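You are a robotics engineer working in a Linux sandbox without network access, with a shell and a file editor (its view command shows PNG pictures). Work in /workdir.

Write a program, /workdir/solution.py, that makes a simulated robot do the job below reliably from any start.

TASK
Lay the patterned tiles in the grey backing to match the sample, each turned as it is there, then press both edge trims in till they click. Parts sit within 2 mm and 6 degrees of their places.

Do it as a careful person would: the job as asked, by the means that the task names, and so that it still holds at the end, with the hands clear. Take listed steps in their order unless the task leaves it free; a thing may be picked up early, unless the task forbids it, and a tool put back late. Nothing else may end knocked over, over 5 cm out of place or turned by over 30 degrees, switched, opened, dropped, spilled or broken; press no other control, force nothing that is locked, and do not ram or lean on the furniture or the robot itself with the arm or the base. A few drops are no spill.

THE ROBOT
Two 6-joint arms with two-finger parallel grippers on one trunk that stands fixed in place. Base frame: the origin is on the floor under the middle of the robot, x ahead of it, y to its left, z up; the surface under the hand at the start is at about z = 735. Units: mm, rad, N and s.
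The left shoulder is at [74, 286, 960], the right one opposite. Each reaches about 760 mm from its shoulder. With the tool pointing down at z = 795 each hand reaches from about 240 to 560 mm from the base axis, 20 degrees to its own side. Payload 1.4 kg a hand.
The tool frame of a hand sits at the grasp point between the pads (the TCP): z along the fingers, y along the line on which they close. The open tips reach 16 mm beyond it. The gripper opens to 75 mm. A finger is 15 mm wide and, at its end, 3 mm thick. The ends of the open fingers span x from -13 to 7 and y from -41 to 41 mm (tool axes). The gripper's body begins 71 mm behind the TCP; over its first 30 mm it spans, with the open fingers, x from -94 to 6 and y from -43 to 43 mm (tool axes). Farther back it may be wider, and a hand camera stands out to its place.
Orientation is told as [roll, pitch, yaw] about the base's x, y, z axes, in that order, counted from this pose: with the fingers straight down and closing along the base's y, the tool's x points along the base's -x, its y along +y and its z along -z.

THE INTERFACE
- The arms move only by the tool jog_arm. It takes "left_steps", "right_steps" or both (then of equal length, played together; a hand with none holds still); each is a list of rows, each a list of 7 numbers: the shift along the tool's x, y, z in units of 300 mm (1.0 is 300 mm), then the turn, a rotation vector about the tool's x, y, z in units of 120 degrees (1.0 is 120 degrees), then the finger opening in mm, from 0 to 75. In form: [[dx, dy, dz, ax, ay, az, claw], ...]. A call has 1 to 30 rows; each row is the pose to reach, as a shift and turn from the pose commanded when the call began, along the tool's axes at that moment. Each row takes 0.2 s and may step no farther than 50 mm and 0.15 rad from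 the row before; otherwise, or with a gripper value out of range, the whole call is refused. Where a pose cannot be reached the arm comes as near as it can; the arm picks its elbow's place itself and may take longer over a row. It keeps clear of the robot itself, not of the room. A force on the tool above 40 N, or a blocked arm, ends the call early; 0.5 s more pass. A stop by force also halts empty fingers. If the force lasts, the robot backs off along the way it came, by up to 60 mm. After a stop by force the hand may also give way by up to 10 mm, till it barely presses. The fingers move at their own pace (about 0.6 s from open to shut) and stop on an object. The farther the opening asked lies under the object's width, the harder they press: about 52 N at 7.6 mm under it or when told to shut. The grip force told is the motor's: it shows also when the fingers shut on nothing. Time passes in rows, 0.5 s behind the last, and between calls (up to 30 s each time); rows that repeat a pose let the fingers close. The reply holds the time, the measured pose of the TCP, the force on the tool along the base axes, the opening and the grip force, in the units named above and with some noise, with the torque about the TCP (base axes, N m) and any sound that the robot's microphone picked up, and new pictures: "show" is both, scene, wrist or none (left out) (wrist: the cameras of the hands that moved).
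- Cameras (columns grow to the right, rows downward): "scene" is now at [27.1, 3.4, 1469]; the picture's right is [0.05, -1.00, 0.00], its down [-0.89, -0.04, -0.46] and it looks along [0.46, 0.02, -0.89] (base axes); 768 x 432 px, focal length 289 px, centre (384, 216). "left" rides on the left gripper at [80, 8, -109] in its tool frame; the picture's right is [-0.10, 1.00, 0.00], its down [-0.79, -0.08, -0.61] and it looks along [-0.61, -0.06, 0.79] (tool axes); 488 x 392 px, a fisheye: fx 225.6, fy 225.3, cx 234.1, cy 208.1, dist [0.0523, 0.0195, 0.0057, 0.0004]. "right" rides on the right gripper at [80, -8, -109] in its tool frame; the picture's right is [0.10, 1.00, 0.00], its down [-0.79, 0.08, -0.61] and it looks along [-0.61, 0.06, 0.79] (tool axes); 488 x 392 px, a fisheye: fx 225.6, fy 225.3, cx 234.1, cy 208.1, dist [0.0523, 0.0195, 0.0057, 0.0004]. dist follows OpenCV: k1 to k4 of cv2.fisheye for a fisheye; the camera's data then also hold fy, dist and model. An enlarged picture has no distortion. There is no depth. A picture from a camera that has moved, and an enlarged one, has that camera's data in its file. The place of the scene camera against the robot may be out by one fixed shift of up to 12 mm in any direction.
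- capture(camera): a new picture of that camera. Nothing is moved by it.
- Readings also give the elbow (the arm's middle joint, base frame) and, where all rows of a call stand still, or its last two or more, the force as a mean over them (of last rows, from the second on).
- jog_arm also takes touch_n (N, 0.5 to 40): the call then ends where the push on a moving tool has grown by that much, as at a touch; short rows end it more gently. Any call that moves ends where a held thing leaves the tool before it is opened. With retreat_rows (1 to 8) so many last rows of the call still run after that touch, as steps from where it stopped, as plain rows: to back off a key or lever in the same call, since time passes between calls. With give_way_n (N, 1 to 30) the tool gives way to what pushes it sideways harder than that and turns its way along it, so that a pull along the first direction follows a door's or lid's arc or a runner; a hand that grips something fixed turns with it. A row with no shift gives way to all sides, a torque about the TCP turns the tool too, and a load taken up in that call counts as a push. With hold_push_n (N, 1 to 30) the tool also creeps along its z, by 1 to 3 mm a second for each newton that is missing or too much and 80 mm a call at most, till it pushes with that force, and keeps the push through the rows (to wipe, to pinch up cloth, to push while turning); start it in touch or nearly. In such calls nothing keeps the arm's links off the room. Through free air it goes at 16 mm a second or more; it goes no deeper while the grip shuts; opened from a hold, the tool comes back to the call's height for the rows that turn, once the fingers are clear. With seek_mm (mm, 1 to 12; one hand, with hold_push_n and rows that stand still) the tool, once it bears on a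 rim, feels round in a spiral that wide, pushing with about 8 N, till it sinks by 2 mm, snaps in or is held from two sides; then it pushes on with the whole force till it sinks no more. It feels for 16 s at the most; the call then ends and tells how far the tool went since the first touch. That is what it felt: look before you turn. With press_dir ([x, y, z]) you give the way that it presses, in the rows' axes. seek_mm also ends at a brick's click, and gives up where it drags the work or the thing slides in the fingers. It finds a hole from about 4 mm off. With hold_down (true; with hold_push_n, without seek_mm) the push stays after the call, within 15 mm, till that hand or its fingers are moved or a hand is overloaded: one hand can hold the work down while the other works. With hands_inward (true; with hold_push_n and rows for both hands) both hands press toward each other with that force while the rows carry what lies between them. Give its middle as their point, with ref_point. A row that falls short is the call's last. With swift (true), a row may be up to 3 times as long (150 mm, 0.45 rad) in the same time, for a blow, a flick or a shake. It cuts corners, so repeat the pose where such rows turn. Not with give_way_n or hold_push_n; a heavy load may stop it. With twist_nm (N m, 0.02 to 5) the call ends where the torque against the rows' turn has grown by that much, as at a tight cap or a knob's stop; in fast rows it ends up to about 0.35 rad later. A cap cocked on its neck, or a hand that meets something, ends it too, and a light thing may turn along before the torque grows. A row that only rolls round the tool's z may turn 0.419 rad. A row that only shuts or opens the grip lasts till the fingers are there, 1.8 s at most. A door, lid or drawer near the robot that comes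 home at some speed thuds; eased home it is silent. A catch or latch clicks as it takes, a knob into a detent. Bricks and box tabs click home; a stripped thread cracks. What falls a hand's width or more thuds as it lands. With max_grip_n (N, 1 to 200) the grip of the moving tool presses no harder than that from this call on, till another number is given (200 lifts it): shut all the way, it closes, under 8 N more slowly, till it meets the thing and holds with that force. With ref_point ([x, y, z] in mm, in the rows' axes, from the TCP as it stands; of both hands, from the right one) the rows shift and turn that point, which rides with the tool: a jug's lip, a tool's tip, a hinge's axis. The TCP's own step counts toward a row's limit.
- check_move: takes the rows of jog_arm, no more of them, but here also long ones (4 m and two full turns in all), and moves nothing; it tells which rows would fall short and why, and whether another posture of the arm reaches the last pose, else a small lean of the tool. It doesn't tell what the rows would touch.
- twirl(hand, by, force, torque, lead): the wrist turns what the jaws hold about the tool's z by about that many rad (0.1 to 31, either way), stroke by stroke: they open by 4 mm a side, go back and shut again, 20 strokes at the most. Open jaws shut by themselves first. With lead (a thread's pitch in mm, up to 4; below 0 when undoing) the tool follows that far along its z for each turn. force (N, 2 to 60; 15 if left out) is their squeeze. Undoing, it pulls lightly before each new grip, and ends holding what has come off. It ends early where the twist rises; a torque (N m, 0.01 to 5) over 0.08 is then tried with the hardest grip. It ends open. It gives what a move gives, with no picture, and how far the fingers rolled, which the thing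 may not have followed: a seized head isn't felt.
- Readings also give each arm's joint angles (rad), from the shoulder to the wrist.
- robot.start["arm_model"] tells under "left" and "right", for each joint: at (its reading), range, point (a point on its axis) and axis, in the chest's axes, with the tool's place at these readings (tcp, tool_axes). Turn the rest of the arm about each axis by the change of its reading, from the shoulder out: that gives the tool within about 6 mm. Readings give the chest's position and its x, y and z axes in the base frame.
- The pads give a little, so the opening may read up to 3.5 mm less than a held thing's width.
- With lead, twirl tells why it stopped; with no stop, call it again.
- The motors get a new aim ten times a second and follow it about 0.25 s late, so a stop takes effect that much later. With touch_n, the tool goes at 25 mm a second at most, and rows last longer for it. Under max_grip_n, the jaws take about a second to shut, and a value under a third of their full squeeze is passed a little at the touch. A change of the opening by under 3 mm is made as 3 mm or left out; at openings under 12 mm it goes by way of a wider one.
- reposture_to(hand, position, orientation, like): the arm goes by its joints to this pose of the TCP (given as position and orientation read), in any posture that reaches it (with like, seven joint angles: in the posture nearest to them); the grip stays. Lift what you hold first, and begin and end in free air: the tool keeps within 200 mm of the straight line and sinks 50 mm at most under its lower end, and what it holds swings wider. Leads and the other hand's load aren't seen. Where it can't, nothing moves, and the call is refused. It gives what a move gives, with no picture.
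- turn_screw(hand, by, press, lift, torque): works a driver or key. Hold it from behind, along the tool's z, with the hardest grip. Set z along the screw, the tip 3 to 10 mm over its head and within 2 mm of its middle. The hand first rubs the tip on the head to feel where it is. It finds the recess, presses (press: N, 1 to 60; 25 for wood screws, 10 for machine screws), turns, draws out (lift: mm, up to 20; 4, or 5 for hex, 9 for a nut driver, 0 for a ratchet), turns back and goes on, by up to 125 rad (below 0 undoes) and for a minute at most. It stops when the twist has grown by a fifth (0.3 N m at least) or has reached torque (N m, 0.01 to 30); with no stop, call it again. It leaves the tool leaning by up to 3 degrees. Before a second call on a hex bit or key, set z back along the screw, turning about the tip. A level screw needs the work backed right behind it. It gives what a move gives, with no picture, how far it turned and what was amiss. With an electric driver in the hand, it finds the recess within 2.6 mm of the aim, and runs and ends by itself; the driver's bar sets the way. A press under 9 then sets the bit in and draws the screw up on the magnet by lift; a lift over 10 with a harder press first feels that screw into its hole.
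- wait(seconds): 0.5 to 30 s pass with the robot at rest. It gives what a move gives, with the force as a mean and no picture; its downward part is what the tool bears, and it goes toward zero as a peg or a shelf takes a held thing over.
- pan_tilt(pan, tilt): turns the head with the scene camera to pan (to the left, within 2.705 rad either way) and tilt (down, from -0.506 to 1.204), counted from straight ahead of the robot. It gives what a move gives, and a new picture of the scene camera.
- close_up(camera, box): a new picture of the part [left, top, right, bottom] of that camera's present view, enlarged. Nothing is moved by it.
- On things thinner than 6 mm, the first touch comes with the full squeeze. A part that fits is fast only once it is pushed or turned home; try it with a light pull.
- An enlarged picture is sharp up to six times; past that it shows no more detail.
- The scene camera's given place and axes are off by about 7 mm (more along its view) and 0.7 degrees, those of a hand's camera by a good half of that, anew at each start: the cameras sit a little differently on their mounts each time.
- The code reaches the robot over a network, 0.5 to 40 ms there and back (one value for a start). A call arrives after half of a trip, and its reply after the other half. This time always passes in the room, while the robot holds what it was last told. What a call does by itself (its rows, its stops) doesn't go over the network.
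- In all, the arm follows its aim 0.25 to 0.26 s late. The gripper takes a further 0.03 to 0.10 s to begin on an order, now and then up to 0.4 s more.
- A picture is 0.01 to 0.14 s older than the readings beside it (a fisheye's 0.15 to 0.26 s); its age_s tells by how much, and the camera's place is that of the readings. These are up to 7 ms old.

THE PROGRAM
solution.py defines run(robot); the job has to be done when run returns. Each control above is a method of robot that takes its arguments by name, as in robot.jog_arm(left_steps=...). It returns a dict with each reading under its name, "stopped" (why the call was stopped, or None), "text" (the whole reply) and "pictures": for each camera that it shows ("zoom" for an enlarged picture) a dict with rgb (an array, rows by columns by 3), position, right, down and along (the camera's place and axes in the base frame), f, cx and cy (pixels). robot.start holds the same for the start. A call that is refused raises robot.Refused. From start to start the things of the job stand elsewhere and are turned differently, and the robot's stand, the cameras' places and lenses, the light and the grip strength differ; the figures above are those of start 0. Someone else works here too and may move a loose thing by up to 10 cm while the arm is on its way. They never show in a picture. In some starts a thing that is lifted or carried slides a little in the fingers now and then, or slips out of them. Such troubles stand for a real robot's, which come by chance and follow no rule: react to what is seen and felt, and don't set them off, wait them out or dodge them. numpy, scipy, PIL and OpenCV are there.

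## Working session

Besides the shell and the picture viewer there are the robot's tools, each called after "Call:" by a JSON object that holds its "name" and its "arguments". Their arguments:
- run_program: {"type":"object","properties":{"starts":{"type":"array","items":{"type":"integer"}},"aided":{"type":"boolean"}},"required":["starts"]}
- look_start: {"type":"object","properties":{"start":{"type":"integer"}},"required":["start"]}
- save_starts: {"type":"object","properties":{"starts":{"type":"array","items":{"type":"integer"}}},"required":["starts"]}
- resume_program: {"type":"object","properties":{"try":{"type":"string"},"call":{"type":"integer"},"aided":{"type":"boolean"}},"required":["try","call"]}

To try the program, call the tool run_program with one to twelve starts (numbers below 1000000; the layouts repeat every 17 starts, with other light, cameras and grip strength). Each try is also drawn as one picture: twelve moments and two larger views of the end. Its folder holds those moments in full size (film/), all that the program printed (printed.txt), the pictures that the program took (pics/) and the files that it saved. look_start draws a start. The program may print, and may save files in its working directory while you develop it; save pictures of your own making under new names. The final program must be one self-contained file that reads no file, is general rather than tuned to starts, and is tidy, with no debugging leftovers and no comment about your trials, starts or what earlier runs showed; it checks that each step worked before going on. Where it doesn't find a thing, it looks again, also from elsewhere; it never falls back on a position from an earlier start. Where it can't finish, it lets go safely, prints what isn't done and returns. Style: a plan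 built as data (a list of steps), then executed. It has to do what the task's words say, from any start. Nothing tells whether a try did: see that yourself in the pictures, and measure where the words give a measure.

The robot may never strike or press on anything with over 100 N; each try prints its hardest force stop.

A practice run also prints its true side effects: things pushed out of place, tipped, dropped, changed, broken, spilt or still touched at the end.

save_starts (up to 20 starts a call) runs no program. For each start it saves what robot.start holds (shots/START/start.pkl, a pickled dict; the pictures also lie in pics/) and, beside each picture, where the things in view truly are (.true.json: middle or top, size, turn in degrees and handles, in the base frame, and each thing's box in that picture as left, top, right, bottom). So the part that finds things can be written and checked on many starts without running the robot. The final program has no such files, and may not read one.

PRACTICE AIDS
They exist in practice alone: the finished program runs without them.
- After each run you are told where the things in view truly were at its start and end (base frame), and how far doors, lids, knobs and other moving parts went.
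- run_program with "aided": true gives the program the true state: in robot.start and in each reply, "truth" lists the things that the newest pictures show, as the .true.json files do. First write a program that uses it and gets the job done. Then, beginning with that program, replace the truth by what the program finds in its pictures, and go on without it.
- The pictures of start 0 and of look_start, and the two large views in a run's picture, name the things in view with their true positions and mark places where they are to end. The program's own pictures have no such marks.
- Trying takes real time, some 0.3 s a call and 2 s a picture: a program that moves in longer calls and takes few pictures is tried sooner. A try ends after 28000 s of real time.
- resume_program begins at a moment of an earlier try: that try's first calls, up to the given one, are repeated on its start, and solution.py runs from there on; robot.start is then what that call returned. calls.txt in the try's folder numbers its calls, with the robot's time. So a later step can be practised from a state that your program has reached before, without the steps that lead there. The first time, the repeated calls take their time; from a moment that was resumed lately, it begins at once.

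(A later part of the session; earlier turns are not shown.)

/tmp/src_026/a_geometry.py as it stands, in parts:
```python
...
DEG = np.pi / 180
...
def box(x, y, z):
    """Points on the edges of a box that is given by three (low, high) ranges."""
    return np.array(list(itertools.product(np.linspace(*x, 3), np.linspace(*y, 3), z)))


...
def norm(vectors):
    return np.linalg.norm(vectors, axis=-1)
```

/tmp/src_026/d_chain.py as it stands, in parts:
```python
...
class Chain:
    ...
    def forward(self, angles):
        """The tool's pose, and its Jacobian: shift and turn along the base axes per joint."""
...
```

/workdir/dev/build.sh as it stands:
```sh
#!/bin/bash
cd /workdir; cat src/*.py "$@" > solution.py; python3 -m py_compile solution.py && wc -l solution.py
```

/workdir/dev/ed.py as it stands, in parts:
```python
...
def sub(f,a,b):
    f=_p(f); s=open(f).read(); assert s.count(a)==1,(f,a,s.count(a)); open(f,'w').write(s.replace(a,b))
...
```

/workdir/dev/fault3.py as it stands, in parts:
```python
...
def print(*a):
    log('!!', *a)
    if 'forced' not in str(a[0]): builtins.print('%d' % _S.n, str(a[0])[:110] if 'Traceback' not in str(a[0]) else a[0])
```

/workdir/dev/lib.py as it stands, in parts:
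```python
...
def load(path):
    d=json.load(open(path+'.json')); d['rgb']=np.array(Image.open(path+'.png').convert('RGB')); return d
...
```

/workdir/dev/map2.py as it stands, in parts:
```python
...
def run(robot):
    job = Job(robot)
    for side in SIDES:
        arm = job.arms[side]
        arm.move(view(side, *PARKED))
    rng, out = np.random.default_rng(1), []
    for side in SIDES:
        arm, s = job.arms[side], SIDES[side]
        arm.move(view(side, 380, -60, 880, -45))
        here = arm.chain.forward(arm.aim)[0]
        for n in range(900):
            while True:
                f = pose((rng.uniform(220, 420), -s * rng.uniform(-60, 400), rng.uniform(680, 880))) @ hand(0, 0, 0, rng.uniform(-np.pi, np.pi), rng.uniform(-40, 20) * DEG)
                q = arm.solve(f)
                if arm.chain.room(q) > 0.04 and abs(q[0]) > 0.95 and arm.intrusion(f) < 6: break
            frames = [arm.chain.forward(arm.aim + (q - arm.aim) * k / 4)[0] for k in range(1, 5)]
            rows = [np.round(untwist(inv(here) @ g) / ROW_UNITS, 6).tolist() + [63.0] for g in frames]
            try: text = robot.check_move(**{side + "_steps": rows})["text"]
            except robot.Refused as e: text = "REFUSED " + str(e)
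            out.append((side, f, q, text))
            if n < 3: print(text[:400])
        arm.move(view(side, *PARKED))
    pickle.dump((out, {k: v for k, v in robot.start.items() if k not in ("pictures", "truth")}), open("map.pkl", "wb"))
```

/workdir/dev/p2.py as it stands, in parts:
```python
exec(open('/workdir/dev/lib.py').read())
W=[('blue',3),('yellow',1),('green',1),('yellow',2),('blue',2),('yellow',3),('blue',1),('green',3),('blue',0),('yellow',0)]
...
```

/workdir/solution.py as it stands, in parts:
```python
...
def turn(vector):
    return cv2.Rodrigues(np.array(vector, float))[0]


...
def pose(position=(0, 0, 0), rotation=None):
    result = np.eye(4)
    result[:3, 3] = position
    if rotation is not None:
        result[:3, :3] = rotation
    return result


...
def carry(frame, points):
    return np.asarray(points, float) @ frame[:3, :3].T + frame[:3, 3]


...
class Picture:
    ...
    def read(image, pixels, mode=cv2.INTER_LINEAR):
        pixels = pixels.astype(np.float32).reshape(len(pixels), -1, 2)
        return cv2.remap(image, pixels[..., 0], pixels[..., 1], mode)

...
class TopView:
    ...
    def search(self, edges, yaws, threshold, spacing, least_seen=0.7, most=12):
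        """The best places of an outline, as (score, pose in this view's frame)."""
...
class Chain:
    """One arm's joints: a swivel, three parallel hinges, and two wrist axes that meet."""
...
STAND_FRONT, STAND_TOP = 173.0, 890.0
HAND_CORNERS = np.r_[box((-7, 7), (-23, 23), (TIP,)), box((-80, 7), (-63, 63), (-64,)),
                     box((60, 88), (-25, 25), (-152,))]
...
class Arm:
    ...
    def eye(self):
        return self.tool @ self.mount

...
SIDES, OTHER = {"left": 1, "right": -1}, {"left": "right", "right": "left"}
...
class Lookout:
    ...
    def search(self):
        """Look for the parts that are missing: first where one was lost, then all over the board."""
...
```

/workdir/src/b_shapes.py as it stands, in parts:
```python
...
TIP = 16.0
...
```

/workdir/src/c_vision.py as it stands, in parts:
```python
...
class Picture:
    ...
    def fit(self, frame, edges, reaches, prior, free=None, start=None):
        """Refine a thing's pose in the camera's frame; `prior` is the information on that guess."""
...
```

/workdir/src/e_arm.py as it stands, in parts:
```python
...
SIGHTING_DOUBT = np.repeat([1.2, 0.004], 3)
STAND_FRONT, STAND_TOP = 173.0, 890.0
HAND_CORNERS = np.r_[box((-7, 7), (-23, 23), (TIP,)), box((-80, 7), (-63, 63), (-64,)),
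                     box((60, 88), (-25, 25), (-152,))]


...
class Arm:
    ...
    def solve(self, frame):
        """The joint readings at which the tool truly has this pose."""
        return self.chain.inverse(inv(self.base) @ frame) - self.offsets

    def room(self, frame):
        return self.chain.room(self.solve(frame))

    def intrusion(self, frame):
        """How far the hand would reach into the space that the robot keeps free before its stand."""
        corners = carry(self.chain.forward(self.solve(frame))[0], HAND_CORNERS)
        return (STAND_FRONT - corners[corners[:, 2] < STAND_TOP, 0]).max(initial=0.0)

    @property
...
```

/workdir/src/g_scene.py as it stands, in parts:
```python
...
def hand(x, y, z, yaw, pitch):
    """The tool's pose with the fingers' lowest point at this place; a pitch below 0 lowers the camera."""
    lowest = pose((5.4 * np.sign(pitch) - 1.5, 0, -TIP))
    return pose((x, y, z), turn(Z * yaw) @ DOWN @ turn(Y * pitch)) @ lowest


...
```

Call:
{"name": "run_program", "arguments": {"starts": [3002], "aided": true}}

```text
start 3002: the program crashed; ended at 8 s after 2 calls; force stops 0; side effects: none; picture: runs/030_start3002/film.png
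truly, at the start (base frame, mm): yellow patterned tile middle [335.0, -100.0, 759.0], turned 87.0 degrees; blue patterned tile middle [245.0, 350.0, 759.0], turned -93.0 degrees; green patterned tile middle [290.0, 440.0, 759.0], turned 177.0 degrees; blue patterned tile middle [290.0, -190.0, 759.0], turned -177.0 degrees; yellow patterned tile middle [335.0, 350.0, 759.0], turned -90.0 degrees; blue patterned tile middle [245.0, -100.0, 759.0], turned 3.0 degrees; yellow patterned tile middle [380.0, -190.0, 759.0], turned -93.0 degrees; green patterned tile middle [425.0, -100.0, 759.0], turned -180.0 degrees; yellow patterned tile middle [425.0, 350.0, 759.0], turned 93.0 degrees; blue patterned tile middle [380.0, 440.0, 759.0], turned 90.0 degrees; aluminium edge trim middle [445.0, 125.0, 757.0], turned -90.0 degrees; aluminium edge trim middle [490.0, 125.0, 757.0], turned -90.0 degrees; grey tile backing middle [315.0, 125.0, 758.0], turned -90.0 degrees; tiling kit board middle [415.0, 125.0, 745.0], turned -90.0 degrees; finished border sample middle [610.0, 125.0, 830.0], turned -90.0 degrees
truly, at the end (base frame, mm): yellow patterned tile middle [335.0, -100.0, 759.0], turned 87.0 degrees; blue patterned tile middle [245.0, 350.0, 759.0], turned -93.0 degrees; green patterned tile middle [290.0, 440.0, 759.0], turned 177.0 degrees; blue patterned tile middle [290.0, -190.0, 759.0], turned -177.0 degrees; yellow patterned tile middle [335.0, 350.0, 759.0], turned -90.0 degrees; blue patterned tile middle [245.0, -100.0, 759.0], turned 3.0 degrees; yellow patterned tile middle [380.0, -190.0, 759.0], turned -93.0 degrees; green patterned tile middle [425.0, -100.0, 759.0], turned -180.0 degrees; yellow patterned tile middle [425.0, 350.0, 759.0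], turned 93.0 degrees; blue patterned tile middle [380.0, 440.0, 759.0], turned 90.0 degrees; aluminium edge trim middle [445.0, 125.0, 757.0], turned -90.0 degrees; aluminium edge trim middle [490.0, 125.0, 757.0], turned -90.0 degrees; orange work t-shirt middle [310.0, -504.0, 776.0], its own corners (two of the hem, then the upper outer ends) [[174.0, -460.0, 737.0], [310.0, -486.0, 736.0], [224.0, -581.0, 738.0], [240.0, -425.0, 736.0]], the middle of its top edge [449.0, -513.0, 744.0], 13% lying open; grey tile backing middle [315.0, 125.0, 758.0], turned -90.0 degrees; tiling kit board middle [415.0, 125.0, 745.0], turned -90.0 degrees
Traceback (most recent call last):
  File "solution.py", line 2069, in run
    arm.move(view(side, 380, -60, 880, -45))
    ~~~~~~~~^^^^^^^^^^^^^^^^^^^^^^^^^^^^^^^^
  File "solution.py", line 701, in move
    self.edge(*frames, pace=pace, rest=2, opening=opening)
    ~~~~~~~~~^^^^^^^^^^^^^^^^^^^^^^^^^^^^^^^^^^^^^^^^^^^^^
  File "solution.py", line 689, in edge
    raise OutOfReach(f"the {self.side} arm does not reach that far")
<run_path>.OutOfReach: the left arm does not reach that far
```

```bash
cd /workdir; sed -i 's/arm.move(view(side, 380, -60, 880, -45))/arm.move(arm.within_reach(view(side, 340, 20, 880, -45)))/' dev/map2.py; dev/build.sh dev/map2.py
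```

```text
2083 solution.py
```

Call:
{"name": "run_program", "arguments": {"starts": [3002], "aided": true}}

```text
start 3002: the program ran to its end; ended at 62 s after 1806 calls; force stops 0; side effects: none; picture: runs/031_start3002/film.png
truly, at the start (base frame, mm): yellow patterned tile middle [335.0, -100.0, 759.0], turned 87.0 degrees; blue patterned tile middle [245.0, 350.0, 759.0], turned -93.0 degrees; green patterned tile middle [290.0, 440.0, 759.0], turned 177.0 degrees; blue patterned tile middle [290.0, -190.0, 759.0], turned -177.0 degrees; yellow patterned tile middle [335.0, 350.0, 759.0], turned -90.0 degrees; blue patterned tile middle [245.0, -100.0, 759.0], turned 3.0 degrees; yellow patterned tile middle [380.0, -190.0, 759.0], turned -93.0 degrees; green patterned tile middle [425.0, -100.0, 759.0], turned -180.0 degrees; yellow patterned tile middle [425.0, 350.0, 759.0], turned 93.0 degrees; blue patterned tile middle [380.0, 440.0, 759.0], turned 90.0 degrees; aluminium edge trim middle [445.0, 125.0, 757.0], turned -90.0 degrees; aluminium edge trim middle [490.0, 125.0, 757.0], turned -90.0 degrees; grey tile backing middle [315.0, 125.0, 758.0], turned -90.0 degrees; tiling kit board middle [415.0, 125.0, 745.0], turned -90.0 degrees; finished border sample middle [610.0, 125.0, 830.0], turned -90.0 degrees
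truly, at the end (base frame, mm): yellow patterned tile middle [335.0, -100.0, 759.0], turned 87.0 degrees; blue patterned tile middle [245.0, 350.0, 759.0], turned -93.0 degrees; green patterned tile middle [290.0, 440.0, 759.0], turned 177.0 degrees; blue patterned tile middle [290.0, -190.0, 759.0], turned -177.0 degrees; yellow patterned tile middle [335.0, 350.0, 759.0], turned -90.0 degrees; blue patterned tile middle [245.0, -100.0, 759.0], turned 3.0 degrees; yellow patterned tile middle [380.0, -190.0, 759.0], turned -93.0 degrees; green patterned tile middle [425.0, -100.0, 759.0], turned -180.0 degrees; yellow patterned tile middle [425.0, 350.0, 759.0], turned 93.0 degrees; blue patterned tile middle [380.0, 440.0, 759.0], turned 90.0 degrees; aluminium edge trim middle [445.0, 125.0, 757.0], turned -90.0 degrees; aluminium edge trim middle [490.0, 125.0, 757.0], turned -90.0 degrees; orange work t-shirt middle [310.0, -504.0, 776.0], its own corners (two of the hem, then the upper outer ends) [[174.0, -460.0, 737.0], [310.0, -486.0, 736.0], [224.0, -581.0, 738.0], [240.0, -425.0, 736.0]], the middle of its top edge [449.0, -513.0, 744.0], 13% lying open; grey tile backing middle [315.0, 125.0, 758.0], turned -90.0 degrees; tiling kit board middle [415.0, 125.0, 745.0], turned -90.0 degrees
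every row is in reach
every row is in reach
every row is in reach
every row is in reach
every row is in reach
every row is in reach
```

```bash
cd /workdir; cp dev/solution_029.py solution.py; cat > /tmp/t13.py <<'E'
exec(open('dev/lib.py').read())
import re
out,start=pickle.load(open('runs/031_start3002/map.pkl','rb'))
print(Counter((s,re.sub(r'[\d.]+','#',t)[:150]) for s,f,q,t in out).most_common(12))
ch={s:Chain(start,s) for s in SIDES}
def joints(c,angles):
    frame,pts=np.eye(4),[]
    for point,axis,change in zip(c.points,c.axes,angles-c.home):
        pts.append(carry(frame,point)); r=turn(axis*change); frame=frame@pose(point-r@point,r)
    return np.array(pts)
for side in SIDES:
    rows=[]
    for s,f,q,t in out:
        if s!=side: continue
        m=re.search(r'row 4: ([^;]*); short by ([\d.]+)',t)
        P=joints(ch[s],q); rows.append((abs(q[0]),bool(m),float(m.group(2)) if m else 0,q,P,f))
    for lo in np.arange(0.95,1.6,0.05):
        r=[x for x in rows if lo<=x[0]<lo+.05]
        if r: print(side,'%.2f'%lo,len(r),sum(x[1] for x in r))
    for x in sorted((x for x in rows if x[1]),key=lambda x:x[0])[:14]: print(x[2],x[3],x[4][2].round(),x[4][3].round(),x[5][:3,3].round())
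print(ch['right'].limits, ch['right'].points)
E
python3 /tmp/t13.py
```

```text
[(('right', 'every row is in reach'), 880), (('left', 'every row is in reach'), 875), (('left', "left hand would fall short: row # (row #: the arm would meet the robot's body; short by # mm and # rad; no clear posture reaches the last pose from he"), 25), (('right', "right hand would fall short: row # (row #: the arm would meet the robot's body; short by # mm and # rad; no clear posture reaches the last pose from h"), 20)]
left 0.95 223 2
left 1.00 206 2
left 1.05 165 3
left 1.10 130 5
left 1.15 107 6
left 1.20 46 4
left 1.25 13 2
left 1.30 6 1
left 1.35 4 0
3.0 [ 0.95  0.67  2.11  0.35  1.42 -1.51] [ 168.  150. 1166.] [250.  35. 958.] [264.  45. 712.]
28.0 [ 0.98  0.72  1.92  0.69  1.17 -2.02] [ 168.  138. 1158.] [263.  -3. 972.] [224.   3. 730.]
7.0 [1.   0.54 1.96 0.5  1.84 1.1 ] [ 145.  168. 1186.] [ 250.    5. 1025.] [263.  -3. 779.]
8.0 [1.05 0.82 1.54 0.69 1.72 0.95] [ 166.  116. 1141.] [ 274.  -71. 1011.] [264. -77. 766.]
5.0 [1.05 0.36 2.19 0.12 1.73 0.3 ] [ 116.  202. 1207.] [ 209.   39. 1038.] [257. -17. 805.]
24.0 [ 1.07  0.85  1.64  0.74  1.17 -1.8 ] [ 166.  108. 1134.] [261. -63. 974.] [233. -64. 730.]
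8.0 [ 1.1   0.87  1.47  0.81  1.24 -1.56] [ 161.  103. 1131.] [ 262.  -91. 1006.] [251. -97. 760.]
24.0 [1.11 1.25 0.87 1.05 1.46 1.33] [ 181.   58. 1043.] [ 288. -157.  966.] [ 226. -169.  732.]
9.0 [1.11 0.72 1.65 0.85 1.88 1.83] [ 146.  125. 1158.] [ 240.  -67. 1024.] [246. -54. 779.]
10.0 [ 1.13  0.34  2.06  0.72  1.47 -1.34] [ 106.  202. 1209.] [ 196.   13. 1069.] [218.  28. 825.]
8.0 [ 1.14  1.12  1.11  0.94  1.21 -1.66] [ 168.   66. 1075.] [ 264. -143.  973.] [ 245. -147.  728.]
26.0 [ 1.14  0.45  2.14  0.49  1.7  -2.01] [ 116.  177. 1197.] [ 190.   14. 1020.] [259.   9. 787.]
8.0 [1.15 0.74 1.63 0.7  1.81 1.28] [ 140.  119. 1155.] [ 227.  -76. 1021.] [228. -81. 775.]
15.0 [1.15 1.08 1.01 1.11 1.85 1.76] [ 162.   69. 1085.] [ 260. -153. 1016.] [ 263. -146.  771.]
right 0.95 216 2
right 1.00 198 3
right 1.05 194 4
right 1.10 133 2
right 1.15 94 5
right 1.20 40 2
right 1.25 20 2
right 1.30 4 0
right 1.35 1 0
9.0 [ 0.98  0.78  1.92  0.46  1.19 -1.6 ] [ 176. -130. 1148.] [265.   2. 953.] [246.  13. 708.]
3.0 [0.99 0.45 2.12 0.28 1.68 0.34] [ 134. -188. 1198.] [ 235.  -35. 1025.] [255. -11. 783.]
10.0 [1.01 0.58 1.94 0.51 1.85 1.15] [ 147. -161. 1181.] [ 249.    2. 1019.] [262.   9. 773.]
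6.0 [ 1.01  0.44  2.1   0.6   1.6  -1.58] [ 130. -188. 1199.] [ 230.  -29. 1030.] [271. -54. 791.]
12.0 [1.04 0.61 1.89 0.47 1.8  0.92] [ 147. -152. 1176.] [ 245.   15. 1015.] [256.  26. 770.]
6.0 [1.06 0.76 1.57 0.72 1.92 1.33] [ 159. -123. 1151.] [ 265.   67. 1024.] [284.  68. 779.]
8.0 [ 1.07  0.67  1.98  0.49  1.57 -1.65] [ 148. -139. 1167.] [229.   9. 980.] [269.  -8. 739.]
4.0 [ 1.08  0.92  1.42  0.68  1.07 -1.33] [ 170.  -97. 1119.] [272.  94. 991.] [243. 129. 751.]
13.0 [1.1  1.06 1.17 0.91 1.61 1.48] [ 174.  -78. 1090.] [279. 128. 989.] [244. 142. 747.]
7.0 [1.1  0.69 1.66 0.52 1.95 0.92] [ 145. -132. 1163.] [ 242.   61. 1033.] [285.  83. 794.]
11.0 [ 1.13  0.63  1.87  0.63  1.58 -1.88] [ 135. -141. 1173.] [ 217.   35. 1011.] [262.  29. 771.]
10.0 [ 1.17  0.95  1.36  0.85  1.43 -1.72] [ 152.  -84. 1113.] [239. 120. 992.] [258. 113. 747.]
3.0 [1.18 0.7  1.64 0.71 1.96 1.33] [ 133. -125. 1163.] [ 217.   76. 1037.] [244.  79. 793.]
28.0 [ 1.18  0.71  1.65  0.81  1.49 -1.95] [ 133. -122. 1160.] [ 214.   77. 1028.] [242.  75. 784.]
[[-2.58  3.02]
 [-1.54  2.06]
 [ 0.03  3.05]
 [-1.54  1.54]
 [ 0.03  3.11]
 [-2.06  2.06]] [[  60.2 -300.1  919.1]
 [  76.6 -288.6  960. ]
 [ 159.4 -230.8 1203.9]
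 [ 366.1  -86.3 1206.8]
 [ 398.5  -63.7 1132.7]
 [ 366.2  -86.5 1097.5]]
```

```bash
cd /workdir; python3 - <<'E'
s=open('dev/map2.py').read()
a=s.index("                f = pose((rng"); b=s.index("            frames = [")
s=s[:a]+'''                f = pose((rng.uniform(200, 340), -s * rng.uniform(-420, 330), rng.uniform(690, 860))) @ hand(0, 0, 0, rng.uniform(-np.pi, np.pi), rng.uniform(-42, 22) * DEG) @ pose(rotation=turn(X * rng.normal(0, 0.2)))
                q = arm.solve(f)
                body = carry(f, box((-94, 6), (-63, 63), (-71, -130)))
                if arm.chain.room(q) > 0.04 and arm.intrusion(f) < 14 and (body[:, 0].min() < 180 or arm.intrusion(pose(-X * 15) @ f) > 0): break
'''+s[b:]
s=s.replace("range(900)","range(1300)").replace("if n < 3: print(text[:400])","")
open('dev/map2.py','w').write(s)
E
dev/build.sh dev/map2.py
```

```text
2084 solution.py
```

Call:
{"name": "run_program", "arguments": {"starts": [3002], "aided": true}}

```text
start 3002: the program ran to its end; ended at 80 s after 2606 calls; force stops 0; side effects: none; picture: runs/032_start3002/film.png
truly, at the start (base frame, mm): yellow patterned tile middle [335.0, -100.0, 759.0], turned 87.0 degrees; blue patterned tile middle [245.0, 350.0, 759.0], turned -93.0 degrees; green patterned tile middle [290.0, 440.0, 759.0], turned 177.0 degrees; blue patterned tile middle [290.0, -190.0, 759.0], turned -177.0 degrees; yellow patterned tile middle [335.0, 350.0, 759.0], turned -90.0 degrees; blue patterned tile middle [245.0, -100.0, 759.0], turned 3.0 degrees; yellow patterned tile middle [380.0, -190.0, 759.0], turned -93.0 degrees; green patterned tile middle [425.0, -100.0, 759.0], turned -180.0 degrees; yellow patterned tile middle [425.0, 350.0, 759.0],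 turned 93.0 degrees; blue patterned tile middle [380.0, 440.0, 759.0], turned 90.0 degrees; aluminium edge trim middle [445.0, 125.0, 757.0], turned -90.0 degrees; aluminium edge trim middle [490.0, 125.0, 757.0], turned -90.0 degrees; grey tile backing middle [315.0, 125.0, 758.0], turned -90.0 degrees; tiling kit board middle [415.0, 125.0, 745.0], turned -90.0 degrees; finished border sample middle [610.0, 125.0, 830.0], turned -90.0 degrees
truly, at the end (base frame, mm): yellow patterned tile middle [335.0, -100.0, 759.0], turned 87.0 degrees; blue patterned tile middle [245.0, 350.0, 759.0], turned -93.0 degrees; green patterned tile middle [290.0, 440.0, 759.0], turned 177.0 degrees; blue patterned tile middle [290.0, -190.0, 759.0], turned -177.0 degrees; yellow patterned tile middle [335.0, 350.0, 759.0], turned -90.0 degrees; blue patterned tile middle [245.0, -100.0, 759.0], turned 3.0 degrees; yellow patterned tile middle [380.0, -190.0, 759.0], turned -93.0 degrees; green patterned tile middle [425.0, -100.0, 759.0], turned -180.0 degrees; yellow patterned tile middle [425.0, 350.0, 759.0], turned 93.0 degrees; blue patterned tile middle [380.0, 440.0, 759.0], turned 90.0 degrees; aluminium edge trim middle [445.0, 125.0, 757.0], turned -90.0 degrees; aluminium edge trim middle [490.0, 125.0, 757.0], turned -90.0 degrees; orange work t-shirt middle [310.0, -504.0, 776.0], its own corners (two of the hem, then the upper outer ends) [[174.0, -460.0, 737.0], [310.0, -486.0, 736.0], [224.0, -581.0, 738.0], [240.0, -425.0, 736.0]], the middle of its top edge [449.0, -513.0, 744.0], 13% lying open; grey tile backing middle [315.0, 125.0, 758.0], turned -90.0 degrees; tiling kit board middle [415.0, 125.0, 745.0], turned -90.0 degrees
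```

```bash
cd /workdir; cp dev/solution_029.py solution.py; cat > /tmp/t14.py <<'E'
exec(open('dev/lib.py').read())
import re
from scipy.optimize import minimize
out,start=pickle.load(open('runs/032_start3002/map.pkl','rb'))
out+=pickle.load(open('runs/031_start3002/map.pkl','rb'))[0]
print(Counter((s,re.sub(r'[\d.]+','#',t)[:110]) for s,f,q,t in out).most_common(8))
F=np.array([f for s,f,q,t in out]); bad=np.array(['robot' in t and 'body' in t for s,f,q,t in out]); Q=np.array([q for s,f,q,t in out]); side=np.array([SIDES[s] for s,f,q,t in out])
def pts(P): return np.einsum('nij,kj->nki',F[:,:3,:3],P)+F[:,None,:3,3]
def old():
    C=pts(HAND_CORNERS); return np.where(C[...,2]<STAND_TOP,STAND_FRONT-C[...,0],-99).max(1)
o=old()
for lo in range(-40,16,4): m=(o>=lo)&(o<lo+4); print(lo,m.sum(),bad[m].sum())
print('below',(o<-40).sum(),bad[o<-40].sum())
for lo in range(-400,400,50): m=(F[:,1,3]*-side>=lo)&(F[:,1,3]*-side<lo+50); print('y',lo,m.sum(),bad[m].sum(), (m&(o<0)).sum(),(bad&m&(o<0)).sum())
pickle.dump((F,bad,Q,side),open('/tmp/map.pkl','wb'))
E
python3 /tmp/t14.py; grep -n "def hand_bodies" -A22 src/b_shapes.py; grep -n "def box" -A8 src/*.py
```

```text
[(('left', 'every row is in reach'), 1998), (('right', 'every row is in reach'), 1993), (('right', "right hand would fall short: row # (row #: the arm would meet the robot's body; short by # mm and # rad; no cl"), 188), (('left', "left hand would fall short: row # (row #: the arm would meet the robot's body; short by # mm and # rad; no cle"), 184), (('left', 'left hand would fall short: row # (row #: joint # at its end (# is at the shoulder); short by # mm and # rad; '), 15), (('right', 'right hand would fall short: row # (row #: joint # at its end (# is at the shoulder); short by # mm and # rad;'), 15), (('right',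 "right hand would fall short: row #, # (row #: the arm would meet the robot's body; short by # mm and # rad; no"), 3), (('left', "left hand would fall short: row # (row #: the arm would meet the robot's body; short by # mm and # rad; anothe"), 2)]
-40 137 4
-36 160 9
-32 143 4
-28 176 10
-24 136 6
-20 177 16
-16 337 16
-12 316 25
-8 298 21
-4 302 33
0 247 45
4 234 49
8 187 68
12 100 50
below 1450 22
y -400 206 27 144 15
y -350 212 38 155 24
y -300 208 29 140 13
y -250 219 24 159 13
y -200 209 15 157 3
y -150 216 25 158 8
y -100 229 22 184 8
y -50 452 36 379 12
y 0 542 29 469 11
y 50 715 48 631 20
y 100 616 37 558 15
y 150 301 26 273 10
y 200 154 12 126 5
y 250 42 0 35 0
y 300 1 0 1 0
y 350 0 0 0 0
157:def hand_bodies(gap):
158-    return [PALM] + [(np.array(hull) + Y * gap / 2) * (1, side, 1) for hull in FINGER_HULLS for side in (1, -1)]
159-
160-
161-TILE_BODY = box((-TILE_HALF, TILE_HALF), (-TILE_HALF, TILE_HALF), (-TILE_THICK, 0))
162-
163-
164-def trim_section(lying):
165-    """A trim's half width and its height."""
166-    return (TRIM_HEIGHT / 2, 2 * TRIM_HALF[0]) if lying else (TRIM_HALF[0], TRIM_HEIGHT)
167-
168-
169-def trim_pieces(half_width, height):
170-    return [box((-half_width, half_width), (y, y + 45), (-height, 0)) for y in range(-135, 135, 45)]
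src/a_geometry.py:93:def box(x, y, z):
src/a_geometry.py-94-    """Points on the edges of a box that is given by three (low, high) ranges."""
src/a_geometry.py-95-    return np.array(list(itertools.product(np.linspace(*x, 3), np.linspace(*y, 3), z)))
src/a_geometry.py-96-
src/a_geometry.py-97-
src/a_geometry.py-98-def lattice(*spans):
src/a_geometry.py-99-    """The points of a grid about the origin that is given by (half width, step) for each axis."""
src/a_geometry.py-100-    return np.array(list(itertools.product(*(np.arange(-half, half + 1e-6, step) for half, step in spans))))
src/a_geometry.py-101-
```

```bash
cd /workdir; cat > /tmp/t15.py <<'E'
import pickle,numpy as np,sys
from scipy.optimize import minimize
np.set_printoptions(precision=1,suppress=True,linewidth=200)
F,bad,Q,side=pickle.load(open('/tmp/map.pkl','rb'))
y=np.where(bad,1.,-1.)
R=F[:,:3,:3]; T=F[:,:3,3]
def model(p,grad=False):
    X0,Z0=p[:2]; P=p[2:].reshape(-1,4); C=np.r_[P[:,:3],P[:,:3]*(1,-1,1)]; r=np.r_[P[:,3],P[:,3]]
    x=R[:,0]@C.T+T[:,0:1]-X0; z=R[:,2]@C.T+T[:,2:3]-Z0
    both=(x>0)&(z>0); h=np.hypot(x,z)+1e-9
    d=np.where(both,h,np.maximum(x,z)); gx=np.where(both,x/h,x>z); gz=np.where(both,z/h,x<=z)
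    s=r-d; m=s.max(1,keepdims=True); w=np.exp((s-m)/1.5); tot=w.sum(1,keepdims=True); w/=tot; v=(m+1.5*np.log(tot))[:,0]
    if not grad: return v,s.argmax(1)
    u=-y*v/2.5; L=np.logaddexp(0,u); c=-y/2.5/(1+np.exp(-u)); cap=1/(1+L/6); loss=(6*np.log1p(L/6)).sum(); W=w*(c*cap)[:,None]
    gC=-((W*gx).T@R[:,0]+(W*gz).T@R[:,2]); k=len(P); gP=gC[:k]+gC[k:]*(1,-1,1); gr=W.sum(0); gr=gr[:k]+gr[k:]
    g=np.r_[(W*gx).sum(),(W*gz).sum(),np.c_[gP,gr].ravel()]
    reg=np.zeros_like(p); reg[5::4]=0.002*(p[5::4]-15)
    return loss+0.001*((p[5::4]-15)**2).sum(),g+reg
rng=np.random.default_rng(0); best=[]
for it in range(14):
    P=np.array([[0,35,10,10],[-80,45,-75,15],[-80,45,-130,15],[0,45,-75,15],[75,15,-140,15],[-40,30,-170,15]],float)+rng.normal(0,8,(6,4))*(1,1,1,0)
    r=minimize(model,np.r_[160,rng.uniform(860,910),P.ravel()],args=(True,),jac=True,method='L-BFGS-B',options=dict(maxiter=300))
    v,k=model(r.x); best.append((r.fun,r.x)); print('%.0f'%r.fun,((v>0)!=bad).sum(),r.x[:2])
f,p=min(best,key=lambda b:b[0]); v,k=model(p); print(p[:2]); print(np.c_[p[2:].reshape(-1,4),np.bincount(k[bad]%6,minlength=6)])
for lo in range(-30,16,3): m=(v>=lo)&(v<lo+3); print(lo,m.sum(),bad[m].sum())
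print('below',(v<-30).sum(),bad[v<-30].sum())
for i in np.where(bad&(v<-6))[0][:25]: print('%.0f'%v[i],side[i],T[i],Q[i],R[i][:,2],R[i][:,0])
pickle.dump(p,open('/tmp/fit.pkl','wb'))
E
time python3 /tmp/t15.py
```

```text
477 175 [150.7 850.8]
465 177 [153.6 854.9]
460 173 [153.2 854.9]
460 174 [153.  854.8]
473 169 [151.2 851.5]
466 174 [148.2 850.2]
465 176 [153.6 854.9]
460 174 [153.1 855. ]
473 170 [149.7 850.5]
458 173 [152.5 854.7]
477 175 [150.7 850.8]
473 170 [150.6 851. ]
465 176 [153.7 854.9]
473 170 [150.5 850.9]
[152.5 854.7]
[[  -2.1    4.5  -10.    46.8   44. ]
 [ -95.2   62.3  -53.3    6.4  103. ]
 [ -93.7   36.4  -74.3   13.4   30. ]
 [ -16.5   20.   -48.6   51.6   82. ]
 [  85.8   -8.2 -124.4   21.7  117. ]
 [ -51.2   29.7 -200.8   15.4    2. ]]
-30 207 0
-27 243 2
-24 265 2
-21 288 4
-18 287 3
-15 230 7
-12 267 5
-9 256 7
-6 191 20
-3 167 60
0 122 85
3 100 86
6 56 49
9 22 22
12 13 13
15 5 5
below 1678 5
-11 1 [223.2 276.1 802.2] [ 0.3 -0.3  2.8  0.3  1.8  0.4] [ 0.3  0.1 -0.9] [-0.9 -0.1 -0.3]
-10 1 [212.3 404.5 843.1] [-0.5 -0.2  2.6  0.6  1.8  0.3] [ 0.1  0.3 -0.9] [-0.7 -0.7 -0.3]
-8 1 [237.1 130.8 813.7] [ 0.9 -0.   2.6  0.2  1.8 -0.1] [ 0.4 -0.2 -0.9] [-0.5  0.8 -0.4]
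-13 1 [215.7 384.4 861.1] [-0.6 -0.9  2.9  0.5  1.3 -0.4] [ 0.6  0.2 -0.8] [-0.8 -0.  -0.6]
-37 1 [249.9 307.6 874. ] [ 0.  -0.9  2.9  0.5  1.7  0.4] [ 0.6  0.2 -0.8] [-0.7 -0.4 -0.6]
-13 1 [215.1 240.2 848.1] [ 0.6 -0.3  2.6  0.6  1.9  0.4] [ 0.3  0.2 -0.9] [-0.9  0.2 -0.3]
-19 1 [215.8 361.3 875.8] [-0.3 -1.   2.8  0.6  1.6 -0.2] [ 0.6  0.2 -0.8] [-0.8 -0.1 -0.6]
-14 1 [216.3 307.2 862.5] [ 0.3 -0.8  2.8  0.6  2.   0.4] [ 0.5  0.3 -0.8] [-0.8 -0.1 -0.6]
-33 1 [240.8 323.8 865.5] [-0.2 -0.8  2.9  0.5  1.5  0.3] [ 0.6  0.1 -0.8] [-0.7 -0.4 -0.6]
-15 1 [232.2 258.1 847. ] [ 0.2 -0.8  2.9  0.4  1.5 -0.2] [ 0.6 -0.2 -0.8] [-0.7  0.3 -0.6]
-30 1 [228.5 336.5 873.5] [-0.1 -0.7  2.7  0.6  1.8  0.3] [ 0.4  0.2 -0.9] [-0.8 -0.4 -0.5]
-18 1 [212.2 320.8 871.7] [-0.  -0.4  2.6  0.8  1.7  0.1] [ 0.2  0.1 -1. ] [-1.  -0.1 -0.2]
-10 1 [221.6 284.3 829. ] [ 0.1 -0.6  2.9  0.4  1.5 -0.2] [ 0.4 -0.1 -0.9] [-0.9  0.3 -0.4]
-17 1 [216.9 248.  852.3] [ 0.2 -0.4  2.6  0.6  1.5  0.3] [ 0.2 -0.1 -1. ] [-1.  -0.1 -0.2]
-23 1 [220.1 327.2 876.9] [-0.2 -0.8  2.7  0.7  1.7  0.5] [ 0.4  0.2 -0.9] [-0.7 -0.6 -0.5]
-6 1 [203.7 345.8 865.6] [-0.1 -0.6  2.7  0.7  1.7 -0.2] [ 0.3  0.2 -0.9] [-0.9  0.1 -0.3]
-17 1 [221.4 230.5 841.3] [ 0.6 -0.4  2.7  0.5  1.9  0.3] [ 0.4  0.1 -0.9] [-0.9  0.2 -0.4]
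-8 -1 [ 206.1 -231.5  874.6] [ 0.6 -1.1  2.9  0.6  1.8  0.2] [ 0.6  0.2 -0.7] [-0.7 -0.3 -0.7]
-21 -1 [ 230.4 -319.   817.9] [ 0.2 -0.3  2.8  0.3  1.9  0.1] [ 0.4 -0.3 -0.9] [-0.9 -0.1 -0.3]
-7 -1 [231.7 -17.1 789.8] [ 1.1  0.4  2.1  0.3  1.6 -0.2] [ 0.2  0.2 -1. ] [-0.3 -0.9 -0.2]
-27 -1 [ 226.4 -405.1  862.3] [-0.4 -0.3  2.6  0.6  1.7 -0.1] [ 0.2 -0.2 -0.9] [-0.9  0.4 -0.3]
-21 -1 [ 225.7 -320.3  860.9] [-0.3 -0.9  2.9  0.6  1.3 -0.5] [ 0.6  0.1 -0.8] [-0.7 -0.3 -0.6]
-35 -1 [ 234.7 -256.3  862.5] [ 0.3 -0.4  2.6  0.6  1.6 -0.2] [ 0.3  0.1 -1. ] [-0.9 -0.4 -0.3]
-20 -1 [ 222.2 -328.5  861.1] [-0.4 -0.7  2.8  0.6  1.3 -0.4] [ 0.5  0.1 -0.9] [-0.9 -0.  -0.5]
-8 -1 [ 215.3 -219.5  818.6] [ 0.6 -0.3  2.8  0.4  1.9  0.6] [ 0.4 -0.1 -0.9] [-0.9 -0.1 -0.4]
real	0m15.328s
user	0m26.218s
sys	0m4.049s
```

```bash
cd /workdir; cat > /tmp/t16.py <<'E'
src=open('/tmp/t15.py').read()
exec(src[:src.index('rng=')])
p=pickle.load(open('/tmp/fit.pkl','rb')); v,k=model(p)
for lo in np.arange(2.2,3.05,.1):
    m=(Q[:,2]>=lo)&(Q[:,2]<lo+.1)&(v<-9); print('%.1f'%lo,m.sum(),bad[m].sum(), 'low',(m&(T[:,2]<820)).sum(),bad[m&(T[:,2]<820)].sum())
keep=Q[:,2]<2.5
F,bad,Q,side,y,R,T=[a[keep] for a in (F,bad,Q,side,y,R,T)]
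rng=np.random.default_rng(0); best=[]
for it in range(10):
    P=np.array([[0,35,10,10],[-80,45,-75,15],[-80,45,-130,15],[0,45,-75,15],[75,15,-140,15],[-80,60,-50,15]],float)+rng.normal(0,8,(6,4))*(1,1,1,0)
    r=minimize(model,np.r_[160,rng.uniform(860,910),P.ravel()],args=(True,),jac=True,method='L-BFGS-B',options=dict(maxiter=300))
    v,k=model(r.x); best.append((r.fun,r.x))
f,p=min(best,key=lambda b:b[0]); v,k=model(p); print(f,((v>0)!=bad).sum(),len(bad),p[:2]); print(np.c_[p[2:].reshape(-1,4),np.bincount(k[bad]%6,minlength=6)])
for lo in range(-21,16,3): m=(v>=lo)&(v<lo+3); print(lo,m.sum(),bad[m].sum())
print('below',(v<-21).sum(),bad[v<-21].sum())
for i in np.where(bad&(v<-5))[0][:25]: print('%.0f'%v[i],k[i],side[i],T[i],Q[i],R[i][:,2],R[i][:,0])
print()
for i in np.where(~bad&(v>3))[0][:25]: print('%.0f'%v[i],k[i],side[i],T[i],Q[i],R[i][:,2],R[i][:,0])
E
python3 /tmp/t16.py; cat dev/p2.py
```

```text
2.2 133 0 low 51 0
2.3 120 0 low 68 0
2.4 180 0 low 84 0
2.5 224 4 low 111 0
2.6 187 5 low 93 0
2.7 126 6 low 84 0
2.8 53 9 low 35 2
2.9 12 2 low 8 0
3.0 2 0 low 2 0
184.55862612388273 78 3512 [151.9 851. ]
[[  -9.    23.6  -14.8   37.    36. ]
 [ -90.3   54.2  -58.6   16.6  110. ]
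 [ -48.5   33.7 -190.8   14.9    2. ]
 [   4.4   52.9  -51.9   16.7    9. ]
 [  85.7    6.9 -122.9   23.3   79. ]
 [ -39.6   49.8  -28.7   15.    16. ]]
-21 197 0
-18 222 0
-15 186 0
-12 165 1
-9 146 3
-6 126 10
-3 99 39
0 72 57
3 66 61
6 47 42
9 21 21
12 14 14
15 1 1
below 2147 0
-6 4 1 [248.9 242.9 783.1] [0.5 0.2 2.5 0.6 2.1 1.4] [ 0.1  0.5 -0.9] [-0.6 -0.7 -0.4]
-6 4 1 [276.1 -82.5 731.5] [1.  0.9 1.6 0.6 1.8 1.7] [ 0.2  0.1 -1. ] [-0.8 -0.6 -0.2]
-5 4 1 [237.  274.6 718.4] [0.2 0.6 2.4 0.4 1.9 0.9] [-0.1  0.3 -0.9] [-0.8 -0.6 -0.1]
-5 6 1 [ 203.7 -137.1  858.2] [ 1.2  0.5  1.7  0.5  1.4 -0.1] [-0.  -0.5 -0.9] [-0.3  0.8 -0.5]
-7 1 -1 [220.6 -40.5 782.2] [ 0.8  0.4  2.2  0.6  1.  -1.9] [-0.5  0.3 -0.8] [ 0.8 -0.3 -0.5]
-11 10 -1 [242.5 -28.9 709.7] [0.9 0.7 2.1 0.4 1.7 1.9] [ 0.  -0.1 -1. ] [-0.6  0.8 -0.1]

6 10 1 [212.8 181.4 721.7] [ 0.3  0.6  2.5  0.2  1.1 -0.4] [-0.2 -0.4 -0.9] [-0.8  0.6 -0.1]
8 7 1 [ 270.8 -239.4  729.6] [ 1.3  1.3  0.8  0.8  1.6 -1.4] [ 0.1 -0.3 -1. ] [ 0.9  0.5 -0. ]
7 1 1 [ 246.9 -141.1  721.4] [ 1.2  1.2  1.   1.1  1.5 -2. ] [-0.2  0.1 -1. ] [ 1.  -0.1 -0.2]
3 0 -1 [ 207.4 -110.1  851.2] [ 1.1  0.2  2.1  0.8  1.7 -0.4] [ 0.1 -0.1 -1. ] [-0.1 -1.   0.1]
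3 7 -1 [ 263.2 -403.2  737.8] [-0.8  0.5  2.4  0.4  1.4  1.4] [ 0.   0.2 -1. ] [0.6 0.8 0.2]
7 7 -1 [ 267.9 -404.7  819.6] [-0.9  0.2  2.5  0.7  1.1  1.9] [ 0.2  0.4 -0.9] [0.9 0.2 0.3]
4 4 -1 [217.  -28.  719.6] [0.9 0.7 2.1 0.3 1.3 0.1] [-0.1  0.2 -1. ] [-0.7 -0.8 -0.1]
3 10 1 [243.   31.6 763.3] [1.  0.5 2.1 0.3 1.6 0.2] [ 0.1 -0.1 -1. ] [-0.7  0.7 -0.2]
4 7 1 [276.7 -60.3 721.5] [ 1.2  0.9  1.6  0.6  1.7 -1.4] [ 0.1  0.1 -1. ] [0.9 0.5 0.2]
6 1 -1 [273.6 116.3 716.5] [ 1.2  1.1  1.3  0.8  1.7 -1.5] [ 0.2 -0.1 -1. ] [ 0.9 -0.3  0.2]
exec(open('/workdir/dev/lib.py').read())
W=[('blue',3),('yellow',1),('green',1),('yellow',2),('blue',2),('yellow',3),('blue',1),('green',3),('blue',0),('yellow',0)]
class R: pass
def mk(s):
    r=R(); r.start=pickle.load(open(f'shots/{s}/start.pkl','rb')); j=Job(r)
    TT=truth(s); b=np.array([t for t in TT if 'backing' in t['name']][0]['centre'])*[1,1,0]+[0,0,765]
    for a in j.arms.values(): a.base=pose(-b)
    T0=truth(11); sc=j.scene; sc.wanted=W; sc.sample=EASEL
    sc.loose=[Part(t['name'].split()[0],flat(*(np.array(t['centre'])-[365,25,761]),(t['yaw']+90*('blue' in t['name']))*DEG)) for t in T0 if 'patterned' in t['name']]
    tr=[Part('trim',flat(*(np.array(t['centre'])-b)[:2],3,wrap((t['yaw']+90)*DEG,np.pi))) for t in TT if 'trim' in t['name']]
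    if len(tr)<2: tr=[Part('trim',flat(x,0,3)) for x in(130,175)]
    sc.loose+=tr
    return j,b
def ang(g): 
    return '%s%d'%(g.side[0],round((np.pi-tilt(g.frame))/DEG))
if __name__=='__main__':
  for s in(0,1,2,3,4,5,6,7,8,9,10):
    j,b=mk(s); sc=j.scene; o=[]; t0=time.time()
    for cell in(0,5,1,6,2,7,3,8,4,9):
        j.planner.tried.clear()
        while cell not in sc.laid:
            m=j.planner.tile_move(cell); sc.loose.remove(m.tile)
            if m.spot is None: sc.laid.add(m.cell)
            else: sc.loose.append(Part(m.tile.kind,m.spot))
            o.append('%d:%s%s'%(m.cell,ang(m.grip),'' if m.spot is None else '>%s'%m.spot[:2,3]))
    t1=time.time()
    for slot in(0,1):
        j.planner.tried.clear()
        m=j.planner.trim_move(slot); sc.loose.remove(m.trim); sc.slotted.add(slot)
        g=j.planner.touch('p',flat(SLOTS[slot],0,15.5),TOUCH_GRIPS,PRESSING,m.grip.side)
        o.append('| %s'%np.round(j.planner.entry_costs(m.grip.side,mouth(slot,m.place),hand(0,45,-8.5,-QUARTER,-10*DEG)),2)+' x%.0f %s h%.0f lean%s off%.0f press %s'%(m.trim.frame[0,3],m.grip.side[0],heading(m.place)/DEG,((m.place@m.grip.frame)[:2,2]/-DEG).round(),carry(m.grip.frame,(0,0,16))[1],ang(g)))
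    o.append('push:'+' '.join(''.join(ang(j.planner.touch(str((c,q)),spun(flat(*CELLS[c],9),q)@pose(-X*30),PUSH_GRIPS,TOUCHING,'left')) for q in range(4)) for c in (0,4,5,9)))
    if 0: pass
    print(s,b[:2],'%.1f %.1f'%(t1-t0,time.time()-t1),' '.join(o))
    o=[]
    for name,L,base in(('F',FIRST_VIEWS,1),('Sa',SAMPLE_VIEWS,0),('Su',SURVEY_VIEWS,0),('Se',SEARCH_VIEWS,0),('C',CHECK_VIEWS,0)):
      for side in SIDES:
        a=j.arms[side]; q=[]
        for v in L:
            T=view(side,*v); T=a.base@T if base else T; T2=a.within_reach(T)
            q.append('X' if a.room(T2)<0 else 'S' if sc.near_sample(carry(T2,HAND_POINTS)) else '%.0f'%norm((T2-T)[:3,3]))
        o.append(name+side[0]+':'+','.join(q))
    print('     ',' '.join(o))
```

```bash
cd /workdir; python3 dev/p2.py 2>&1 | grep -v '^  ' > /tmp/p_old.txt; cat > /tmp/e17.py <<'E'
exec(open('dev/ed.py').read())
sub('e_arm','''STAND_FRONT, STAND_TOP = 173.0, 890.0
HAND_CORNERS = np.r_[box((-7, 7), (-23, 23), (TIP,)), box((-80, 7), (-63, 63), (-64,)),
                     box((60, 88), (-25, 25), (-152,))]
''','''# The upper front edge (x, z) of the space that the robot keeps free round its stand, and balls that enclose a hand.
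STAND_EDGE = (162.0, 861.0)
HAND_BALLS = np.array([(x, side * y, z, radius) for side in (1, -1) for x, y, z, radius in
                       [(-9, 24, -15, 37), (-90, 54, -59, 17), (4, 53, -52, 17), (86, 7, -123, 23)]])
''')
sub('e_arm','''        corners = carry(self.chain.forward(self.solve(frame))[0], HAND_CORNERS)
        return (STAND_FRONT - corners[corners[:, 2] < STAND_TOP, 0]).max(initial=0.0)
''','''        centres = carry(self.chain.forward(self.solve(frame))[0], HAND_BALLS[:, :3])
        return (HAND_BALLS[:, 3] - norm(np.maximum(centres[:, ::2] - STAND_EDGE, 0))).max(initial=0.0)
''')
E
cp -r src /tmp/src_029; grep -n "def norm" -A3 src/a_geometry.py; python3 /tmp/e17.py; python3 dev/p2.py 2>&1 | grep -v '^  ' > /tmp/p_new.txt; cut -c1-420 /tmp/p_old.txt | grep -E '^(8|9|10) '; echo; cut -c1-420 /tmp/p_new.txt | grep -E '^(8|9|10) '; diff <(cut -d' ' -f1,6- /tmp/p_old.txt) <(cut -d' ' -f1,6- /tmp/p_new.txt) | grep -c '^>'
```

```text
103:def norm(vectors):
104-    return np.linalg.norm(vectors, axis=-1)
105-
8 [365.  25.] 7.4 1.1 0:r0 5:r0 1:r0 6:r0 2:r0 7:l0 3:l0 8:l0 4:l0 9:l0 | [0.13 0.13] x130 l h0 lean[-0. 10.] off38 press l0 | [0.13 0.13] x175 l h0 lean[-4. 10.] off58 press l0 push:l0l10l10l0 l0l0l0l0 l10r0r0l10 l0l0l0l0
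9 [365. 125.] 7.0 1.0 0:r0 5:r0 1:r0 6:l0 2:r20 7:l0 3:l0 8:l0 4:l0 9:l0 | [0.13 0.13] x130 l h0 lean[-0. -0.] off44 press l0 | [0.13 0.13] x175 l h0 lean[-0. -0.] off44 press l0 push:l0l0l0l0 l0l0l0l0 l0l0l0l0 l0l0l0l0
10 [315. 125.] 6.8 1.1 0:r0 5:r0 1:r0 6:l0 2:r10 7:l10 3:l0 8:l0 4:l0 9:l0 | [0.79 0.13] x130 l h0 lean[-0. -0.] off44 press l0 | [0.13 0.13] x175 l h0 lean[-0. -0.] off44 press l0 push:l0l0l0l0 l0l0l0l0 l0l0l0l0 l0l0l0l0

8 [365.  25.] 7.3 1.1 0:r0 5:r0 1:r0 6:r0 2:r0 7:l0 3:l0 8:l0 4:l0 9:l0 | [0.13 0.13] x130 l h0 lean[-0. 10.] off38 press l0 | [0.13 0.13] x175 l h0 lean[-4. 10.] off58 press l0 push:l0l10l10l0 l0l0l0l0 l10r0r0l10 l0l0l0l0
9 [365. 125.] 6.8 1.0 0:r0 5:r0 1:r0 6:l0 2:r20 7:l0 3:l0 8:l0 4:l0 9:l0 | [0.13 0.13] x130 l h0 lean[-0. -0.] off44 press l0 | [0.13 0.13] x175 l h0 lean[-0. -0.] off44 press l0 push:l0l0l0l0 l0l0l0l0 l0l0l0l0 l0l0l0l0
10 [315. 125.] 7.0 1.2 0:r0 5:r0 1:r0 6:l0 2:r10 7:l10 3:l0 8:l0 4:l0 9:l0 | [0.79 0.13] x130 l h0 lean[-0. -0.] off44 press l0 | [0.13 0.13] x175 l h0 lean[-0. -0.] off44 press l0 push:l0l0l0l0 l0l0l0l0 l0l0l0l0 l0l0l0l0
4Traceback (most recent call last):
  File "/tmp/e17.py", line 2, in <module>
    sub('e_arm','''STAND_FRONT, STAND_TOP = 173.0, 890.0
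    ~~~^^^^^^^^^^^^^^^^^^^^^^^^^^^^^^^^^^^^^^^^^^^^^^^^^
    HAND_CORNERS = np.r_[box((-7, 7), (-23, 23), (TIP,)), box((-80, 7), (-63, 63), (-64,)),
    ^^^^^^^^^^^^^^^^^^^^^^^^^^^^^^^^^^^^^^^^^^^^^^^^^^^^^^^^^^^^^^^^^^^^^^^^^^^^^^^^^^^^^^^
    ...<4 lines>...
                           [(-9, 24, -15, 37), (-90, 54, -59, 17), (4, 53, -52, 17), (86, 7, -123, 23)]])
                           ^^^^^^^^^^^^^^^^^^^^^^^^^^^^^^^^^^^^^^^^^^^^^^^^^^^^^^^^^^^^^^^^^^^^^^^^^^^^^^
    ''')
    ^^^^
  File "<string>", line 4, in sub
FileNotFoundError: [Errno 2] No such file or directory: '/workdir/src/e_arm'
```

```bash
cd /workdir; cat dev/ed.py; sed -i "s/sub('e_arm',/sub('e_arm.py',/" /tmp/e17.py; python3 /tmp/e17.py; python3 dev/p2.py 2>&1 | grep -v '^  ' > /tmp/p_new.txt;  diff <(sed -E 's/\] [0-9.]+ [0-9.]+ /] /' /tmp/p_old.txt) <(sed -E 's/\] [0-9.]+ [0-9.]+ /] /' /tmp/p_new.txt) | cut -c1-300
```

```text
import os
def _p(f): return '/workdir/'+f if '/' in f else '/workdir/src/'+f
def sub(f,a,b):
    f=_p(f); s=open(f).read(); assert s.count(a)==1,(f,a,s.count(a)); open(f,'w').write(s.replace(a,b))
def cut(f,a,b,new):
    f=_p(f); s=open(f).read(); assert s.count(a)==1,(f,a,s.count(a)); i=s.index(a); j=s.index(b,i+1) if b else len(s); open(f,'w').write(s[:i]+new+s[j:])
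2c2
< 1 [365.  75.] 0:r0 5:r0 1:r0 6:r0 2:r0 7:l0 3:l0 8:l0 4:l0 9:l0 | [0.13 0.13] x-142 l h-4 lean[10. -1.] off44 press l0 | [ inf 0.13] x189 r h169 lean[ -2. -10.] off38 press l0 push:l0l0l0l0 l0l0l0l0 l0l10l10l0 l0l0l0l0
---
> 1 [365.  75.] 0:r0 5:r0 1:r0 6:r0 2:r0 7:l0 3:l0 8:l0 4:l0 9:l0 | [0.13 0.13] x-142 l h-4 lean[9. 9.] off38 press l0 | [ inf 0.13] x189 r h169 lean[ -2. -10.] off38 press l0 push:l0l0l0l0 l0l0l0l0 l0l10l10l0 l0l0l0l0
11c11
< 10 [315. 125.] 0:r0 5:r0 1:r0 6:l0 2:r10 7:l10 3:l0 8:l0 4:l0 9:l0 | [0.79 0.13] x130 l h0 lean[-0. -0.] off44 press l0 | [0.13 0.13] x175 l h0 lean[-0. -0.] off44 press l0 push:l0l0l0l0 l0l0l0l0 l0l0l0l0 l0l0l0l0
---
> 10 [315. 125.] 0:r0 5:r0 1:r0 6:l0 2:r10 7:l10 3:l0 8:l0 4:l0 9:l0 | [0.13 0.13] x130 l h0 lean[-0. -0.] off44 press l0 | [0.13 0.13] x175 l h0 lean[-0. -0.] off44 press l0 push:l0l0l0l0 l0l0l0l0 l0l0l0l0 l0l0l0l0
```

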